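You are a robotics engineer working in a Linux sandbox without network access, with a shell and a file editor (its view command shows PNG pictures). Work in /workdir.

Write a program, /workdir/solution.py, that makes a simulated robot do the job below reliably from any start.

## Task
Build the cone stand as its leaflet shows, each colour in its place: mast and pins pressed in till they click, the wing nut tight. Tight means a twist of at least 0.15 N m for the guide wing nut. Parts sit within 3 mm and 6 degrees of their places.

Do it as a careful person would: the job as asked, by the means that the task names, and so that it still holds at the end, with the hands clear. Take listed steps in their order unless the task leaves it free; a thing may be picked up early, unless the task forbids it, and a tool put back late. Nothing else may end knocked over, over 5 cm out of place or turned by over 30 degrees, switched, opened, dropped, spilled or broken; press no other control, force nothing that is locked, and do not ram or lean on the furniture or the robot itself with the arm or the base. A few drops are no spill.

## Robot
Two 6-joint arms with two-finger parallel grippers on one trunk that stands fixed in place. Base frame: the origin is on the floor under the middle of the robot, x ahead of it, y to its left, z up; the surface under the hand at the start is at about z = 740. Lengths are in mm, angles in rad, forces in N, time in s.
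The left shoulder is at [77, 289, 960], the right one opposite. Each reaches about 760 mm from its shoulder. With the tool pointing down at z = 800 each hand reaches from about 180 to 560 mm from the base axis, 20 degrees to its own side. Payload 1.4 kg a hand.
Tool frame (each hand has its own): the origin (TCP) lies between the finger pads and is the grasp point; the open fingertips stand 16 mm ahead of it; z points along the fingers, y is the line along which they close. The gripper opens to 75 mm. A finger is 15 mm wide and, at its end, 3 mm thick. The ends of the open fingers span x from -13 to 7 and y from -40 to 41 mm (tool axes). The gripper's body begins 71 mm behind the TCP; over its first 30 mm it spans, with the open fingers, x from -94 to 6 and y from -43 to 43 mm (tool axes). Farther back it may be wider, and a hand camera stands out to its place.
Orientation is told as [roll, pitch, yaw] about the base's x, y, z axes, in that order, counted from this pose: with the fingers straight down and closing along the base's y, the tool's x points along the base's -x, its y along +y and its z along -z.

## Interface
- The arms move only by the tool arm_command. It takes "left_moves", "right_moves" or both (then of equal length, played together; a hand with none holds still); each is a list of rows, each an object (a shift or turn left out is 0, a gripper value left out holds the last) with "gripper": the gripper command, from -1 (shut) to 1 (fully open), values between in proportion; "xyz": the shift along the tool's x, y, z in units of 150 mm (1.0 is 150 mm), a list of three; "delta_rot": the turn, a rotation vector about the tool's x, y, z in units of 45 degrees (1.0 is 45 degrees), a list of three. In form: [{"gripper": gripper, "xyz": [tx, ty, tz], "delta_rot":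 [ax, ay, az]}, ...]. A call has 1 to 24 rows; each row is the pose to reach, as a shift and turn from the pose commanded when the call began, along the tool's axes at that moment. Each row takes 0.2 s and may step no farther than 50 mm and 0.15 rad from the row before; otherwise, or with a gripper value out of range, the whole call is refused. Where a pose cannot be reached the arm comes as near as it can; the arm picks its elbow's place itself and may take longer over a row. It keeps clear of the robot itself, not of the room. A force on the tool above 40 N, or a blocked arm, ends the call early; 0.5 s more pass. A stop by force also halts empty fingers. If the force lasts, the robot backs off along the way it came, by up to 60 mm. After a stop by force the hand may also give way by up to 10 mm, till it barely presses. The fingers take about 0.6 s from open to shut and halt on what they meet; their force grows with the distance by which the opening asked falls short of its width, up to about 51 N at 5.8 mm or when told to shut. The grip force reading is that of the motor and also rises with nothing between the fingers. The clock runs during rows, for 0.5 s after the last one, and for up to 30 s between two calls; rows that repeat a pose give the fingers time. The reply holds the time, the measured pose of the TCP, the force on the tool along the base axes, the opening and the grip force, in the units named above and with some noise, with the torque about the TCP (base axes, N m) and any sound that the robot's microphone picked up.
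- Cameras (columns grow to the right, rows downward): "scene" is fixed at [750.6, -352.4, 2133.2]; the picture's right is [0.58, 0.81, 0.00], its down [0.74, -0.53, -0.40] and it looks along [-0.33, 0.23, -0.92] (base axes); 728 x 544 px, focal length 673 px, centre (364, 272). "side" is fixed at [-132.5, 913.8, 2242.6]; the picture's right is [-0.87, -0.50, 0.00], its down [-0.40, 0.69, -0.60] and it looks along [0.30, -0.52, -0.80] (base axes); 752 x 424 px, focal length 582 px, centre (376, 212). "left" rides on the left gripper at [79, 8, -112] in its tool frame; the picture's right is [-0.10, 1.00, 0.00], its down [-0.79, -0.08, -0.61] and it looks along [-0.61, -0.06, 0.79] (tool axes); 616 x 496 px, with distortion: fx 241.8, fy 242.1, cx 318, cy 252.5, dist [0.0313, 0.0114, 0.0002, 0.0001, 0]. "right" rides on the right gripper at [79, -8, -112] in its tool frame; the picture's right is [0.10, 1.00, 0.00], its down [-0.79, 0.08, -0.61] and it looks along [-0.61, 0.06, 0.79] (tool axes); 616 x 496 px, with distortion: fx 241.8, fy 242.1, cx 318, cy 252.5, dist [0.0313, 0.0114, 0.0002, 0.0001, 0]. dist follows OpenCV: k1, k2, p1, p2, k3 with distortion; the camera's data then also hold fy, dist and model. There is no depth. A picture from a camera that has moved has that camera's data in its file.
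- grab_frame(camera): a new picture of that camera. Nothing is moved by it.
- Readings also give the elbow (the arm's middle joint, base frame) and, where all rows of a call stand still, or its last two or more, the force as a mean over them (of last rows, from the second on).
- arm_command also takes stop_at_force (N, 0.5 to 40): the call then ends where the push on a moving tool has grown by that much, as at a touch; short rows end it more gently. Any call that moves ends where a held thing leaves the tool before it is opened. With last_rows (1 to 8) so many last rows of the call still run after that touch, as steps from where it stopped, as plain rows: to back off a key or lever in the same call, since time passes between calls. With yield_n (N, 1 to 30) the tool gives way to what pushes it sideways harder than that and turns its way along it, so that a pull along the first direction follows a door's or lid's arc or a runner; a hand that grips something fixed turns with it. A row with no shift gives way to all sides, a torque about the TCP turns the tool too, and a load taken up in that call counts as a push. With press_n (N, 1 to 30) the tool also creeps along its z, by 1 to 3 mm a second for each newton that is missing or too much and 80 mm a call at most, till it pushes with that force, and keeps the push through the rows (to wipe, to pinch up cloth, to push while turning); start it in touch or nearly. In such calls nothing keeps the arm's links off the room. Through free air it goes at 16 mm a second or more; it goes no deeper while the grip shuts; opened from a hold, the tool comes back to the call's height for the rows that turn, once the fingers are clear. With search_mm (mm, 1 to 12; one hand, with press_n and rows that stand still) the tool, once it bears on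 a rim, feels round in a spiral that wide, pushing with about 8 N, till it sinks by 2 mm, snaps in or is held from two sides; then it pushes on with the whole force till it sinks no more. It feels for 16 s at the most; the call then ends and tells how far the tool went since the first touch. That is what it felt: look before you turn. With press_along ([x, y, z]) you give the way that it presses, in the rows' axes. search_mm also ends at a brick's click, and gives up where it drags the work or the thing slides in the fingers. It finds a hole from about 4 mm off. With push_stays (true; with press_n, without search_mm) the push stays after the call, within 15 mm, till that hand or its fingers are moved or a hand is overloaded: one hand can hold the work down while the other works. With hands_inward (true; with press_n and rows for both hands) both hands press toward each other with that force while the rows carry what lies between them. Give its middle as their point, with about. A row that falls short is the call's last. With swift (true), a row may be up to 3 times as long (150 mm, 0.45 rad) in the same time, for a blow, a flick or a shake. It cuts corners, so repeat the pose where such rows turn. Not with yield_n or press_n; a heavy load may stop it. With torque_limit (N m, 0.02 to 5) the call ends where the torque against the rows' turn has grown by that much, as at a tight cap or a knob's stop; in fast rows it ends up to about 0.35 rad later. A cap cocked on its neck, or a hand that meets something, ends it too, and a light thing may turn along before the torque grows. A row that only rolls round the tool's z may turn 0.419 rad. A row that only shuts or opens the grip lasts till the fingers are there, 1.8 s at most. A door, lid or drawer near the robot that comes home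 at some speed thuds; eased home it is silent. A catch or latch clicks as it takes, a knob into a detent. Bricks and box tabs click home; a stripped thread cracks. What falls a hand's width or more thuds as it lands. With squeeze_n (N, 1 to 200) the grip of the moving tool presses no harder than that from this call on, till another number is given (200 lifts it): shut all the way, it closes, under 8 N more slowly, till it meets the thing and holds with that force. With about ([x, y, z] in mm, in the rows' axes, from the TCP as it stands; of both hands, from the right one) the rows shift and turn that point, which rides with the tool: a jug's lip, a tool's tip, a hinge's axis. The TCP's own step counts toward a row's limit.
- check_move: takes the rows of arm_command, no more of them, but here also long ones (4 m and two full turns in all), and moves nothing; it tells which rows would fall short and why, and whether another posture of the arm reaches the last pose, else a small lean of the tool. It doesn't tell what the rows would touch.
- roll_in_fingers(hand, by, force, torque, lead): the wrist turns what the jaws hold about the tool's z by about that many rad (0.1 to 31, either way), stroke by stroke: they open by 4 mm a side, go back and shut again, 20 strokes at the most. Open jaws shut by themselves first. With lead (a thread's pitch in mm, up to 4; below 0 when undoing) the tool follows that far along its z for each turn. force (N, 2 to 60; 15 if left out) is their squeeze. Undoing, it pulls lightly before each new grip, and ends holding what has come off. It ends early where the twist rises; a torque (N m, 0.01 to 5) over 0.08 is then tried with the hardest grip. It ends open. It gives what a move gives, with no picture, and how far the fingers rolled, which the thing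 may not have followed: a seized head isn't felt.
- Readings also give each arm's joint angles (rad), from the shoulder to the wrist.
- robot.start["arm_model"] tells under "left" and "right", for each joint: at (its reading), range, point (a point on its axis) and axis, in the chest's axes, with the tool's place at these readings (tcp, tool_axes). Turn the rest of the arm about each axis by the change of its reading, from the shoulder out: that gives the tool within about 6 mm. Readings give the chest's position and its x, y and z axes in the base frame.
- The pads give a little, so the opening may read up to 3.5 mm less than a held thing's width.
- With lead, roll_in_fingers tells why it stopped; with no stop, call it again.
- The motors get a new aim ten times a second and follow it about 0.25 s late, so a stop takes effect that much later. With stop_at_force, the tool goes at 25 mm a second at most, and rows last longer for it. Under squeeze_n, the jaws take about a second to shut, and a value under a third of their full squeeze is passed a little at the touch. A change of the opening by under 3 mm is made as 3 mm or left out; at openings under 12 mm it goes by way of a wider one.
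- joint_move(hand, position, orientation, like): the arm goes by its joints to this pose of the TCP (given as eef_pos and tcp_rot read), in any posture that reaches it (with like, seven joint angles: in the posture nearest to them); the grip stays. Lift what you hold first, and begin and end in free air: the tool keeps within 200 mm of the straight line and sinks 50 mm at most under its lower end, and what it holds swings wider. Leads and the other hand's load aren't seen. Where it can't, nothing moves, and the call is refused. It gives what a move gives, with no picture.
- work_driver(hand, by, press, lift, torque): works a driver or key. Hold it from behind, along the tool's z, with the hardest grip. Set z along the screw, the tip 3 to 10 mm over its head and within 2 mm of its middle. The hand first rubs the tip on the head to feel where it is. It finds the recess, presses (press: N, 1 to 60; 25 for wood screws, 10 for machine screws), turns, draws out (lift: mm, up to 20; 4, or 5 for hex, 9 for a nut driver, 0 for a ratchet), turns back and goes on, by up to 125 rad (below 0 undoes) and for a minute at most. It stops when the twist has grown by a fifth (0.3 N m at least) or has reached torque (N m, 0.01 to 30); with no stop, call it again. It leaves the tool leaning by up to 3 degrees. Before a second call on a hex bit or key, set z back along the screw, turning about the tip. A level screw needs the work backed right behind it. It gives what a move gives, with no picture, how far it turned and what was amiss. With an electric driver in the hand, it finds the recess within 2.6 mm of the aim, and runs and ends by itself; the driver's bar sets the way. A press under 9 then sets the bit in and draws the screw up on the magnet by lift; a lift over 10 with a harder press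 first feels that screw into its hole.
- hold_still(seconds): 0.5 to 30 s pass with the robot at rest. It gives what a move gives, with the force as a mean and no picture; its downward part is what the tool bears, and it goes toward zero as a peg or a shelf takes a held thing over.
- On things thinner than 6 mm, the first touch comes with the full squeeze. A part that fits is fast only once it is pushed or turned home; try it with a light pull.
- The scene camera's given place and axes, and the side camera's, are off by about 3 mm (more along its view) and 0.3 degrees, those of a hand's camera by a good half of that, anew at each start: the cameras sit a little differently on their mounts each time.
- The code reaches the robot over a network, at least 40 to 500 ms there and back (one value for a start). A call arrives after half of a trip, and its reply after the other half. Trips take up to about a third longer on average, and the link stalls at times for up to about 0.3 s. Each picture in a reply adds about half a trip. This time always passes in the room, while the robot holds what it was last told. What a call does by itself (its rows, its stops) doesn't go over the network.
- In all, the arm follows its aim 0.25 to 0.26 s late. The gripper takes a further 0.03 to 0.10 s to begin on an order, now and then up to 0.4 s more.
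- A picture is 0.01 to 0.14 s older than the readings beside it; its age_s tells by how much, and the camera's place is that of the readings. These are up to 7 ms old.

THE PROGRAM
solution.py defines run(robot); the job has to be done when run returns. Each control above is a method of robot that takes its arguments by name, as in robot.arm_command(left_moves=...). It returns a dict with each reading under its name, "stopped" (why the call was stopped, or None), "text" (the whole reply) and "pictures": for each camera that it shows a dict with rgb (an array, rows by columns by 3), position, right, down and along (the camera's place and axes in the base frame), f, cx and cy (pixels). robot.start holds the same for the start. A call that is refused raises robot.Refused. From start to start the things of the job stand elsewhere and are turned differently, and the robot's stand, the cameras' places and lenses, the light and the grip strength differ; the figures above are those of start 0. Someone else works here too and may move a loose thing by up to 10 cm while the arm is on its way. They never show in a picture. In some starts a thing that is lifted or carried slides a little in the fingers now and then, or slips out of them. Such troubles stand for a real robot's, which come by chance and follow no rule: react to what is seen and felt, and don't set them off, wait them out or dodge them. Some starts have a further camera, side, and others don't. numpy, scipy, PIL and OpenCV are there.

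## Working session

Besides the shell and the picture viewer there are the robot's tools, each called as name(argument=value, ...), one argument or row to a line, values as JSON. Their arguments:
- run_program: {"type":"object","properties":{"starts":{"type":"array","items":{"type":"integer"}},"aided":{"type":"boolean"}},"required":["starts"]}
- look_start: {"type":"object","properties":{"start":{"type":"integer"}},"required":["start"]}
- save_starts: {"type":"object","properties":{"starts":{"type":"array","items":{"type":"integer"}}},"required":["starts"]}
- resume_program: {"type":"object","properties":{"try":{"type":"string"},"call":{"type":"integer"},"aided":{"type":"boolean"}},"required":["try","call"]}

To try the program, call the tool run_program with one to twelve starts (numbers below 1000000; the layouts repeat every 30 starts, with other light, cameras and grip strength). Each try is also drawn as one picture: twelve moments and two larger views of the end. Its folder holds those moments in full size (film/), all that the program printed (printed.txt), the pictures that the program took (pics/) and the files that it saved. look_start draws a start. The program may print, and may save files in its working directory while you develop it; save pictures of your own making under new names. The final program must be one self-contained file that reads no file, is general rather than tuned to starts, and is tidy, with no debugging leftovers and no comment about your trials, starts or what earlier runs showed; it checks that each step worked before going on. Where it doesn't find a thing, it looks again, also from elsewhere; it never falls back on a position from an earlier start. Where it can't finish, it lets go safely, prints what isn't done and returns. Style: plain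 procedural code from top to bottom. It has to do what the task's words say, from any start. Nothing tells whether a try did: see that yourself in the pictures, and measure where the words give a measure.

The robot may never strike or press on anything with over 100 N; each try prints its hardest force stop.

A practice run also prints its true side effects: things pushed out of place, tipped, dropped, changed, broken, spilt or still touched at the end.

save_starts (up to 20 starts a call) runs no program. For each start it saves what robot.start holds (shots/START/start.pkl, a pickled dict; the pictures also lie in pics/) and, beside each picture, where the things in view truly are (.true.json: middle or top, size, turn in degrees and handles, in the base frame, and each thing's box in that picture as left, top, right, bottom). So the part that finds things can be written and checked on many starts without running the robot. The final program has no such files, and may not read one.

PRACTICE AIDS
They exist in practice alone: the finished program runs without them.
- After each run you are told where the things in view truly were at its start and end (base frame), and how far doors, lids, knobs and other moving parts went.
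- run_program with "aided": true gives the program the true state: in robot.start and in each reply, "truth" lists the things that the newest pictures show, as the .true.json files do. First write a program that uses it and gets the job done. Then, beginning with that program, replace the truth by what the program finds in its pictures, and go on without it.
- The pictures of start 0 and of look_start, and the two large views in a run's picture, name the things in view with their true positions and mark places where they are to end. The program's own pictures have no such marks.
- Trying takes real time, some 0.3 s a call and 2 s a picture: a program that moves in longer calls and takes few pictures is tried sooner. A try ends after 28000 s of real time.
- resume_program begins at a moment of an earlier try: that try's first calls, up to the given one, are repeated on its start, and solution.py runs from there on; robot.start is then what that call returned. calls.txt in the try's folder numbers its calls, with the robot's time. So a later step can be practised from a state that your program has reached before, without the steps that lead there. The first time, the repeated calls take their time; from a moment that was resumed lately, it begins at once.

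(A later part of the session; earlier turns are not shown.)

```bash
cd /workdir && sed -n 330,732p src/c_vision.py
```

```text
    if (colour, blur) not in picture.maps:
        if blur:
            alike = cv2.GaussianBlur(likeness(picture, colour), (0, 0), blur)
        elif colour.startswith('not '):
            alike = 1 - likeness(picture, colour[4:])
        elif colour == 'chrome':
            alike = likeness(picture, 'steel')
        elif colour == 'steel':
            alike = oddness(picture)
        else:
            mean, spread = np.array(COLOURS[colour], np.float32)
            alike = 1 / (1 + (np.sum(np.square((picture.tints - mean) / spread), -1) / 6) ** 3)
        picture.maps[colour, blur] = alike
    return picture.maps[colour, blur]


def grain(picture, blur=0):
    """Edges as vectors of twice their angle, of length 1 on a clear edge."""
    if blur not in picture.maps:
        if blur:
            picture.maps[blur] = cv2.GaussianBlur(grain(picture), (0, 0), blur) * np.float32(np.hypot(1, 0.9 * blur))
        else:
            gx, gy = (cv2.Scharr(picture.rgb, -1, dx, 1 - dx) / 32 for dx in (1, 0))
            peak = cv2.dilate(np.sum(gx * gx + gy * gy, -1), np.ones((3, 3))) + 60
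            picture.maps[blur] = np.dstack([np.sum(gx * gx - gy * gy, -1), np.sum(2 * gx * gy, -1)]) / peak[..., None]
    return picture.maps[blur]


def outline(shape, eye, stride=1):
    """Edge samples (point, step) for one or many places of the eye, and which of them face it."""
    edges = shape.edges[::stride]
    sight = unit(eye[..., None, :] - edges[:, :3])
    samples = [np.broadcast_to(edges[:, :6] * (1, 1, 1, stride, stride, stride), eye.shape[:-1] + (len(edges), 6))]
    facing = [np.maximum(np.sum(sight * edges[:, 6:9], -1), np.sum(sight * edges[:, 9:], -1)) > 0.12]
    for z0, r0, z1, r1 in shape.cones:
        count = int(np.clip((z1 - z0) / 1.5 / stride, 2, 40))
        u = (np.arange(count) + 0.5) / count
        cosine = (r0 + (r1 - r0) * (eye[..., Z] - z0) / (z1 - z0)) / np.maximum(np.hypot(eye[..., X], eye[..., Y]), 1e-6)
        for side in (1, -1):
            angle = np.arctan2(eye[..., Y], eye[..., X]) + side * np.arccos(np.clip(cosine, -1, 1))
            out = np.stack([np.cos(angle), np.sin(angle), 0 * angle], -1)[..., None, :]
            foot, rise = r0 * out + (0, 0, z0), (r1 - r0) * out + (0, 0, z1 - z0)
            samples.append(np.concatenate([foot + u[:, None] * rise, rise / count + 0 * u[:, None]], -1))
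            facing.append(np.repeat((abs(cosine) < 0.98)[..., None], count, -1))
    return np.concatenate(samples, -2), np.concatenate(facing, -1)


def in_lots(function, poses):
    """Keeps the arrays small."""
    return np.concatenate([function(lot) for lot in np.array_split(poses, 1 + len(poses) // 300)])


def colour_match(picture, shape, poses, blur=0, most=60):
    """For each pose, from -1 to 1, whether the shape's faces have their colours. Chrome that mirrors the floor looks like it."""
    views = inverse(picture.pose) @ poses
    eyes = inverse(views)[:, None, :3, 3]
    total, weight = 0, 1e-6
    for colour, spots in shape.paint.items():
        spots = spots[::1 + len(spots) // most]
        sight = unit(eyes - spots[:, :3])
        facing = np.sum(sight * spots[:, 3:], -1)
        rising = np.sum((2 * facing[..., None] * spots[:, 3:] - sight) * poses[:, None, Z, :3], -1)
        facing = np.clip(facing, 0, 0.6) * (np.clip(0.5 + 3 * rising, -0.3, 1) if colour == 'chrome' else 1)
        points = apply(views, spots[:, :3])
        pixels = project(picture, points)
        counts = facing * in_sight(picture, points, pixels) * ~read_at(picture.taken, pixels)
        total = total + np.sum(counts * (2 * read_at(likeness(picture, colour, blur), pixels) - 1), 1)
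        weight = weight + abs(facing).sum(1)
    return total / weight


def edge_match(picture, shape, poses, blur=0):
    """For each pose, up to 1, whether the shape's edges are there."""
    views = inverse(picture.pose) @ poses
    samples, facing = outline(shape, inverse(views)[:, :3, 3], 1 + len(shape.edges) // 160)
    points = apply(views, samples[..., :3])
    pixels = project(picture, points)
    along = project(picture, apply(views, samples[..., :3] + samples[..., 3:])) - pixels
    length = np.linalg.norm(along, axis=-1) + 1e-6
    edge = read_at(grain(picture, blur), pixels)
    agrees = (edge[..., 0] * (along[..., 1] ** 2 - along[..., 0] ** 2) - 2 * edge[..., 1] * along[..., 0] * along[..., 1])
    weight = facing * np.sqrt(length)
    counts = weight * in_sight(picture, points, pixels) * ~read_at(picture.taken, pixels)
    return np.sum(counts * np.clip(agrees / length ** 2, -0.3, 1), 1) / (weight.sum(1) + 1e-6)


def mark_taken(picture, things):
    """Marks the pixels that these things account for. A deck stays free but for its edges."""
    taken = np.zeros(picture.depth.shape, np.uint8)
    for thing in things:
        view = inverse(picture.pose) @ pose(thing)
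        if thing.model.deck:
            samples, facing = outline(thing.model, inverse(view)[:3, 3])
            ends = apply(view, samples[facing, None, :3] + samples[facing, None, 3:] * np.array([[-0.5], [0.5]]))
            cv2.polylines(taken, project(picture, ends[ends[:, 0, Z] > 20]).round().astype(np.int32), False, 1, 2)
        for _, corners in thing.model.solids[bool(thing.model.deck):]:
            points = apply(view, corners + 8 * (thing.kind in ROUGH) * np.sign(corners - corners.mean(0)))
            if points[:, Z].min() > 20:
                hull = cv2.convexHull(project(picture, points).round().astype(np.int32))
                cv2.fillConvexPoly(taken, hull, 1)
                cv2.polylines(taken, [hull], True, 1, 2)
    picture.taken = taken > 0


def blur_for(picture, place, spread):
    """The blur that suits a search with this spread in mm."""
    pixels = spread * picture.lens.f[0] / np.linalg.norm(place - picture.pose[:3, 3])
    return (0, 1, 2, 4, 8)[np.searchsorted((1.2, 2.5, 5, 10), pixels)]


def match(pictures, shape, poses, spread=0.0):
    scores = 0
    for picture in pictures:
        blur = blur_for(picture, poses[0, :3, 3], spread)
        scores += in_lots(lambda lot: 0.5 * colour_match(picture, shape, lot, blur // 2) + edge_match(picture, shape, lot, blur), poses)
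    return scores / len(pictures)


def climb(score, spread, rounds=6, count=120):
    """The step, drawn ever more narrowly from this spread (a matrix), that scores best."""
    best = np.zeros(len(spread))
    for scale in np.geomspace(1, 0.06, rounds):
        steps = best + scale * world.random.normal(size=(count, spread.shape[1])) @ spread.T
        steps[0] = best
        scores = score(steps, scale)
        order = np.argsort(-scores)
        best = steps[order[:1 if scale < 0.07 else 4]].mean(0)
    return best, scores[order[0]]


def root(cov):
    values, vectors = np.linalg.eigh(cov)
    return vectors * np.sqrt(np.maximum(values, 0))


def nudge(rows, step):
    """Corrects the filter's values, not its doubts, so that these rows make that step."""
    correct(world.cov @ rows.T @ np.linalg.lstsq(rows @ world.cov @ rows.T, step, rcond=1e-12)[0])


def aim_roughly(picture):
    """Finds the pose of a camera that may be off by many pixels."""
    rows = sway(picture.camera)
    spread = root(rows @ world.cov @ rows.T)
    angle = np.linalg.norm(spread[3:5]) + np.linalg.norm(spread[:2]) / 400
    if angle * picture.lens.f[0] < 5:
        return
    mark_taken(picture, ())
    marks = [(thing, inverse(picture.pose) @ pose(thing)) for thing in known()
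             if thing.kind not in ('table', 'pin', 'washer', 'nut') and thing.model.paint]

    def score(steps, scale):
        cameras = picture.pose @ inverse(step_pose(steps))
        return sum(match([picture], thing.model, cameras @ view, 0.6 * scale * angle * np.linalg.norm(view[:3, 3]))
                   for thing, view in marks)

    nudge(rows, climb(score, spread, rounds=7, count=200)[0])
    picture.pose = pose(picture.camera)


def home_in(thing, pictures, sigmas, about=np.eye(4)):
    """If the thing matches the pictures clearly better close by, moves it there and loosens its pose. Returns the best match."""
    start = pose(thing) @ about
    for picture in pictures:
        mark_taken(picture, ())
    reach = np.linalg.norm(sigmas[:3]) + 0.5 * np.linalg.norm(sigmas[3:]) * thing.model.radius

    def score(steps, scale):
        return (match(pictures, thing.model, start @ step_pose(steps) @ inverse(about), 0.4 * reach * scale)
                - 0.004 * np.sum(np.square(steps / (sigmas + 1e-9)), 1))

    step, best = climb(score, np.diag(sigmas), rounds=8)
    gain = best - score(np.zeros((1, 6)), 0.06)[0]
    log('  home', thing.kind, '%.2f gain %.2f' % (best, gain), step / doubt(1, 1))
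    if gain > 0.08:
        thing.local = thing.local @ about @ step_pose(step) @ inverse(about)
        loosen(thing, 0.6 * sigmas, about)
    return best


def edge_peaks(picture, pixels, normals, reach):
    """Offsets and strengths of the three clearest edges along each normal."""
    steps = np.arange(-2 * reach - 4, 2 * reach + 5) * 0.5
    profile = 0
    for aside in (-1, 0, 1):
        at = (pixels[:, None] + steps[:, None] * normals[:, None] + aside * normals[:, None, ::-1] * (-1, 1)).astype(np.float32)
        profile = profile + cv2.remap(picture.rgb, at[..., 0], at[..., 1], cv2.INTER_CUBIC, borderMode=cv2.BORDER_REPLICATE) / 3
    taps = np.arange(-3, 4) * 0.5
    kernel = taps * np.exp(-taps ** 2 / 0.845)
    slope = np.linalg.norm(cv2.filter2D(profile, -1, (kernel / (kernel @ taps))[None].astype(np.float32)), axis=2)[:, 3:-3]
    before, here, after = slope[:, :-2], slope[:, 1:-1], slope[:, 2:]
    peaks = np.where((here > before) & (here >= after), here, 0)
    offsets = steps[4:-4] + 0.25 * (before - after) / np.minimum(before - 2 * here + after, -1e-6)
    order = np.argsort(-peaks, 1)[:, :3]
    return np.take_along_axis(offsets, order, 1), np.take_along_axis(peaks, order, 1)


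def trace(sight):
    """Pixels, normals and weights of a sight's samples, and how they move with the thing's pose."""
    view = sight.view @ step_pose(sight.step)
    points = sight.samples[:, :3]
    seen = apply(view, points)
    pixels = project(sight.picture, seen)
    along = project(sight.picture, apply(view, points + sight.samples[:, 3:])) - pixels
    normals = unit(along[:, ::-1] * (1, -1))
    moves = np.stack([np.sum((project(sight.picture, seen + 0.01 * axis) - pixels) * normals, 1) / 0.01
                      for axis in view[:3, :3].T], 1)
    sight.pixels, sight.normals, sight.weights = pixels, normals, np.minimum(np.linalg.norm(along, axis=1) / 2, 1)
    sight.moves = np.hstack([moves, np.cross(points, moves)])


def sights_of(picture, things):
    """The edges that the picture should show, thing by thing."""
    eye = picture.pose[:3, 3]
    marks = [(thing, pose(thing), sway(thing), np.eye(4)) for thing in things]
    arm = world.arms.get(picture.name)
    if arm and not arm.load and arm.opening > 20:
        marks += [(tip, pose(arm.tool), sway(arm.tool), tip.local) for tip in arm.fingers]
    sights = []
    for thing, T, rows, inner in marks:
        view = inverse(picture.pose) @ T
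        samples, facing = outline(thing.model, inverse(view @ inner)[:3, 3])
        samples = np.hstack([apply(inner, samples[:, :3]), samples[:, 3:] @ inner[:3, :3].T])
        if thing.kind != 'finger':
            seen = apply(view, samples[:, :3])
            facing &= in_sight(picture, seen, project(picture, seen)) & (abs(apply(T, samples[:, :3])[:, Z] - TABLE + 14) > 15.3)
        if facing.sum() >= 8:
            sights.append(Record(picture=picture, thing=thing, view=view, samples=samples[facing], step=np.zeros(6),
                                 rows=rows - carry_over(view) @ sway(picture.camera), points=apply(T, samples[facing, :3])))
    if not sights:
        return []
    points = np.vstack([sight.points for sight in sights])
    covered = np.any([hidden_by(thing, eye, points, 0.4) for thing in known()], 0)
    for sight, lost in zip(sights, np.split(covered, np.cumsum([len(sight.points) for sight in sights]))):
        sight.samples = sight.samples[~lost]
    return [sight for sight in sights if len(sight.samples) >= 8]


def sight_floor(sight):
    """The doubt that stays however many samples agree, since light and blur shift whole edges."""
    centre = sight.samples[:, :3].mean(0)
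    ray = centre - inverse(sight.view)[:3, 3]
    distance = np.linalg.norm(ray)
    spread = sight.pixels - sight.pixels.mean(0)
    size, width = np.sqrt(np.mean(spread ** 2)) + 1, np.mean(abs(np.sum(spread * sight.normals, 1))) + 1
    axes = shift(*centre)
    axes[:3, :3] = np.linalg.svd(ray[None])[2][::-1].T
    axes[:3, X] *= np.linalg.det(axes[:3, :3])
    across = distance / sight.picture.lens.f[0]
    floor = carry_over(inverse(axes)) * 0.2 * np.array([across, across, distance / width, 2 / size, 2 / size, 0.7 / size])
    return floor @ floor.T


def fit(pictures, things=None, trial=False):
    """Fits the filter to pictures of one moment, unless it is a trial. Returns for each thing how well and how much it was seen."""
    things = known() if things is None else things
    sights = [sight for picture in pictures for sight in sights_of(picture, [t for t in things if t.kind not in ROUGH])]
    if not sights:
        return {}
    rows = np.vstack([sight.rows for sight in sights])
    prior = rows @ world.cov @ rows.T
    for i, sight in enumerate(sights):
        sight.block = slice(6 * i, 6 * i + 6)
        trace(sight)
        prior[sight.block, sight.block] += sight_floor(sight)
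        sight.spread = np.sqrt(np.sum(sight.moves @ prior[sight.block, sight.block] * sight.moves, 1)).clip(0.5, 5)
        sight.trusted = True
    scales = [scale for scale in (1, 0.6, 0.35, 0.2) if scale * max(sight.spread.max() for sight in sights) > 0.8] + [0, 0]
    for last, scale in enumerate(scales, 1 - len(scales)):
        for sight in sights:
            trace(sight)
            sight.kernel = np.maximum(scale * sight.spread, 0.55)[:, None]
            offsets, strengths = edge_peaks(sight.picture, sight.pixels, sight.normals, int(2 * sight.kernel.max() + 1.5))
            sight.offsets = offsets + (sight.moves @ sight.step)[:, None]
            sight.merits = np.clip((strengths - 3) / 10, 0, 1) * strengths / np.maximum(strengths[:, :1], 1e-6)
        for _ in range(3):
            certainty, pull = np.zeros(prior.shape), np.zeros(len(prior))
            for sight in sights:
                odds = sight.merits * np.exp(-0.5 * ((sight.offsets - (sight.moves @ sight.step)[:, None]) / sight.kernel) ** 2)
                odds /= odds.sum(1, keepdims=True) + 0.1
                sight.quality = odds.sum(1) @ sight.weights / (sight.weights.sum() + 1e-6)
                sight.trusted &= last < 0 or sight.quality > 0.33
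                weights = sight.trusted * 0.3 * sight.weights / sight.kernel[:, 0] ** 2
                certainty[sight.block, sight.block] = sight.moves.T @ (sight.moves * (weights * odds.sum(1))[:, None])
                pull[sight.block] = sight.moves.T @ (weights * np.sum(odds * sight.offsets, 1))
            system = np.eye(len(prior)) + certainty @ prior
            lever = np.linalg.solve(system, pull)
            for sight in sights:
                sight.step = prior[sight.block] @ lever
    if not trial:
        gain = world.cov @ rows.T
        correct(gain @ lever)
        world.cov -= gain @ np.linalg.solve(system, certainty) @ gain.T
        world.cov = (world.cov + world.cov.T) / 2
    verdicts = {}
    for picture in pictures:
        picture.pose, picture.sights = pose(picture.camera), [sight for sight in sights if sight.picture is picture]
    for sight in sights:
        good, amount = verdicts.get(sight.thing, (0, 0))
        verdicts[sight.thing] = (good + sight.quality * sight.weights.sum(), amount + sight.weights.sum())
    return {thing: (good / (amount + 1e-6), amount) for thing, (good, amount) in verdicts.items()}


ROUGH = ('table', 'leaflet', 'neighbours', 'trunk')


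# ---------------------------------------------------------------- searching

def floor_under(points, without=None):
    """The height of the table, or of the deck that lies on it, under these points."""
    height = np.full(points.shape[:-1], TABLE)
    for thing in known():
        if thing.model.deck and thing is not without:
            half_x, half_y, top = thing.model.deck
            local = apply(inverse(pose(thing)), points)
            height = np.where((abs(local[..., X]) < half_x) & (abs(local[..., Y]) < half_y), TABLE + top, height)
    return height


def laid_down(thing, poses):
    """The poses, raised or lowered till the thing touches what is under it."""
    skin = apply(poses, thing.model.skin)
    floor = TABLE if thing.model.deck or thing.kind in ROUGH else floor_under(skin, thing)
    return shift(z=np.max(floor - skin[..., Z], -1) - 30 * (thing.kind == 'table')) @ poses


def on_table(points, beyond=0.0):
    local = apply(inverse(pose(known('table')[0])), points)
    return (abs(local[..., X] - 415) < 407 + beyond) & (abs(local[..., Y] + 437) < 429 + beyond)


def search(thing, pictures, centre, radius, rests=None, yaws=None, seeds=6):
    """Looks for the thing lying about. Returns guesses (score, pose, doubts), the best one first."""
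    shape = thing.model
    centred = shift(*-shape.middle)
    pitch = float(np.clip(shape.radius / 9, 3, 12)) if thing.kind not in ('mast', 'guide', 'rack', 'pin') else 5.0
    x, y = np.meshgrid(*[np.arange(-r, r + 1, pitch) for r in np.broadcast_to(radius, 2)])
    places = np.c_[x.ravel(), y.ravel(), 0 * x.ravel()] + (*centre[:2], 0)
    fixture = shape.deck or thing.kind in ROUGH
    places = places if fixture else places[on_table(places, 15 * (pictures[-1].name != 'scene'))]
    places[:, Z] = TABLE if fixture else floor_under(places, thing)
    for picture in pictures:
        mark_taken(picture, [other for other in known() if other is not thing and other.kind not in ('table', 'neighbours')
                             and not (other.kind == 'rack' and thing.kind in ('mast', 'guide'))])
    found = []
    for rest in (shape.rests if rests is None else rests) if len(places) else ():
        period = 2 * np.pi / (1 if abs(rest[Z, Z]) < 0.999 else shape.repeats or 1e9)
        turns = np.arange(0, period, np.clip(1.3 * pitch / shape.radius, 3 * DEG, 20 * DEG)) if yaws is None else yaws
        lying = shift(z=-apply(rest @ centred, shape.skin)[:, Z].min() - 30 * (thing.kind == 'table')) @ rest @ centred
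        height = (lying @ np.r_[shape.middle, 1])[Z]
        fits = 0
        for picture in pictures:
            points = apply(inverse(picture.pose), places + (0, 0, height))
            pixels = project(picture, points)
            size = int(np.clip(0.3 * shape.radius * picture.lens.f[0] / np.abs(points[:, Z]).mean(), 2, 12))
            hints = cv2.dilate(likeness(picture, next(iter(shape.paint)), 1) * ~picture.taken, np.ones((size, size)))
            fits = fits + read_at(hints, pixels) * in_sight(picture, points, pixels)
        likely = places if fixture else places[fits > 0.4 * fits.max()]
        likely = likely[world.random.permutation(len(likely))[:6000]]
        for yaw in turns if len(likely) else ():
            poses = shift(*likely.T) @ turn(Z, yaw) @ lying
            scores = in_lots(lambda lot: sum(colour_match(picture, shape, lot, blur_for(picture, likely[0], pitch / 2), 24)
                                             for picture in pictures), poses)
            poses = poses[np.argsort(-scores)[:30 + 1500 // len(turns)]]
            scores = match(pictures, shape, poses, pitch / 2)
            found += [(scores[i], poses[i].copy(), rest, height) for i in np.argsort(-scores)[:3 + 40 // len(turns)]]
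    chosen = []
    for _, T, rest, height in sorted(found, key=lambda entry: -entry[0]):
        if len(chosen) < seeds and all(mismatch(shape, T, other) > 0.35 * min(shape.radius, 60) for other, _, _ in chosen):
            chosen.append((T, rest, height))
    return sorted((settle_guess(thing, pictures, *guess, pitch) for guess in chosen), key=lambda entry: -entry[0])


def mismatch(shape, A, B):
    """How far apart two poses of a shape are."""
    return np.linalg.norm(apply(A, shape.skin[::5]) - apply(B, shape.skin[::5]), axis=1).mean()


def settle_guess(thing, pictures, T, rest, height, pitch):
    """Refines a guess. A thing may lean where it lies at the edge of a deck."""
    shape = thing.model
    middle = shift(*apply(T, shape.middle[None])[0])
    around = floor_under(apply(T, shape.skin[None] + 4 * round_about(4)[:, None]), thing)
    leans = np.ptp(around) > 0 and not shape.deck and thing.kind not in ('mast', *ROUGH)
    spread = doubt((0.7 * pitch, 0.7 * pitch, 0), (10 * leans, 10 * leans, np.clip(50 * pitch / shape.radius, 2, 12)))

    def poses(steps):
        return laid_down(thing, middle @ step_pose(steps) @ inverse(middle) @ T)

    def score(steps, scale):
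        tried = poses(steps)
        centres = apply(tried, shape.middle[None])[:, 0]
        propped = np.maximum(centres[:, Z] - height - floor_under(centres, thing), 0) * leans
        unusual = 0.1 * (rest is not shape.rests[0] and thing.kind != 'nut')
        return match(pictures, shape, tried, 0.7 * pitch * scale) - unusual - 0.005 * propped - 0.08 * np.hypot(steps[:, 3], steps[:, 4])

    step, best = climb(score, np.diag(spread), rounds=12 if leans else 6)
    tilted = np.hypot(step[3], step[4]) > 5 * DEG
    step[3:5] *= tilted
    T = poses(step[None])[0]
    lean = 6 if tilted else 3 if leans or thing.kind == 'nut' else 0.15
    sigmas = doubt((2, 2, 0.1 + lean / 4), (lean, lean, np.clip(150 / shape.radius, 1, 6)))
    return best, T, np.concatenate([np.sqrt(T[:3, :3].T ** 2 @ half ** 2) for half in (sigmas[:3], sigmas[3:])])
```

```bash
cd /workdir && ls dev runs | head -120 && cat dev/mk.py dev/job.py
```

```text
dev:
all30.sh
ba.py
c1.py
c10.pkl
c10.py
c11.py
c12.py
c13.py
c14.py
c15.py
c2.py
c3.pkl
c3.py
c4.py
c5.py
c6.py
c7.py
c8.py
c9.py
cam.py
cam0.pkl
cam15.pkl
cam3.pkl
crop.py
draw.py
e1.py
e2.py
e3.py
job.py
k0.py
k1.py
kin.py
lib0.py
lib1.py
lib2.py
m1.png
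m2.png
m3.png
mk.py
mock.py
mock2.py
models0.py
mont.py
nutset.py
o0.txt
o15.txt
o3.txt
off.py
p1.py
par.sh
plan.py
plot.py
rp.py
s1.py
s10.py
s2.py
s3.py
s4.py
s5.py
s6.py
s7.py
s8.py
s9.py
src_bak_2115
sub.py
t.py
t1.py
t2.py
tab.py
tab2.py
tape.py
truth.py
tune.py
v13.pkl
v21.pkl
vis.py
w.py
x0.py
x1.py
x10.py
x11.py
x12.py
x13.py
x14.py
x15.py
x16.py
x17.py
x2.py
x3.py
x4.py
x5.py
x6.py
x7.py
x8.py
x9.py

runs:
002_start1
004_start0
005_start0
005_start15
005_start3
006_start21
007_start13
007_start21
008_start0
008_start13
008_start3
009_start0
009_start13
010_start11
010_start12
010_start19
010_start21
010_start24
010_start29
010_start4
011_start24
012_start11
"""mk.py experiment.py [checkpoint.bin] -> solution.py"""
import sys,glob,base64,re
src=''.join(open(f).read() for f in sorted(glob.glob('/workdir/src/[a-z]_*.py')))
src=src.replace('\ndef run(robot)','\ndef real_run(robot)')
out=src+'\n\n'+open('/workdir/dev/draw.py').read()+open('/workdir/dev/w.py').read()+'\n'+open(sys.argv[1]).read()
saved=None
if len(sys.argv)>2: saved=(int(re.search(r'ck_(\d+)',sys.argv[2]).group(1)),base64.b64encode(open(sys.argv[2],'rb').read()).decode())
out+=f'\nSAVED={saved!r}\n'+"def run(robot): dev_main(robot, body, SAVED) if robot.start['t']>1 or 'gather' not in globals() else dev_main(robot, gather)\n"
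open('/workdir/solution.py','w').write(out); compile(out,'s','exec')
_do,_set_up,_survey=do,set_up,survey
def do(*s):
    DEV.k+=1
    if DEV.k<=len(world.done): return world.done[DEV.k-1]
    log('STEP',s[1]); r=_do(*s); world.done.append(r); checkpoint('done '+s[1]); return r
def set_up(robot):
    if not hasattr(world,'base'): _set_up(robot)
def survey():
    if not hasattr(world,'done'): _survey(); world.done=[]; checkpoint('survey')
def body(robot):
    DEV.k=0; DEV.cap=1500; real_run(robot)
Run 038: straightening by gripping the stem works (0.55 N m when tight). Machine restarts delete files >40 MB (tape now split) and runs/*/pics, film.
```

```bash
cd /workdir && ls runs/036_start82 | head -20; grep -n "STEP\|TROUBLE\|PLAN" runs/036_start82/log.txt | head -40
```

```text
calls.txt
ck_0018.bin
ck_0045.bin
ck_0055.bin
ck_0100.bin
ck_0194.bin
ck_0204.bin
ck_0270.bin
ck_0328.bin
ck_0384.bin
ck_0441.bin
ck_0501.bin
ck_0559.bin
ck_0560.bin
film.png
log.txt
o0004_scene.jpg
o0007_left.jpg
o0009_left.jpg
o0011_left.jpg
36:[18] STEP mast
50:[29] PLAN mast left 42 1.5 [349.6 -87.9 764.1] [-180.    -0.    86.3]
98:[55] STEP collar
100:[56] PLAN collar right 10 1.3 [ 562.4 -493.4  756.2] [ 180.    50.  -145.4]
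138:[81] PLAN collar right 12 1.1 [ 397.2 -399.2  768.6] [-179.9  -29.8   89.8]
355:[204] TROUBLE the collar has left the fingers
425:[270] TROUBLE no collar is to be seen
486:[328] TROUBLE no collar is to be seen
545:[384] TROUBLE no collar is to be seen
605:[441] TROUBLE no collar is to be seen
668:[501] TROUBLE no collar is to be seen
729:[559] TROUBLE no collar is to be seen
```

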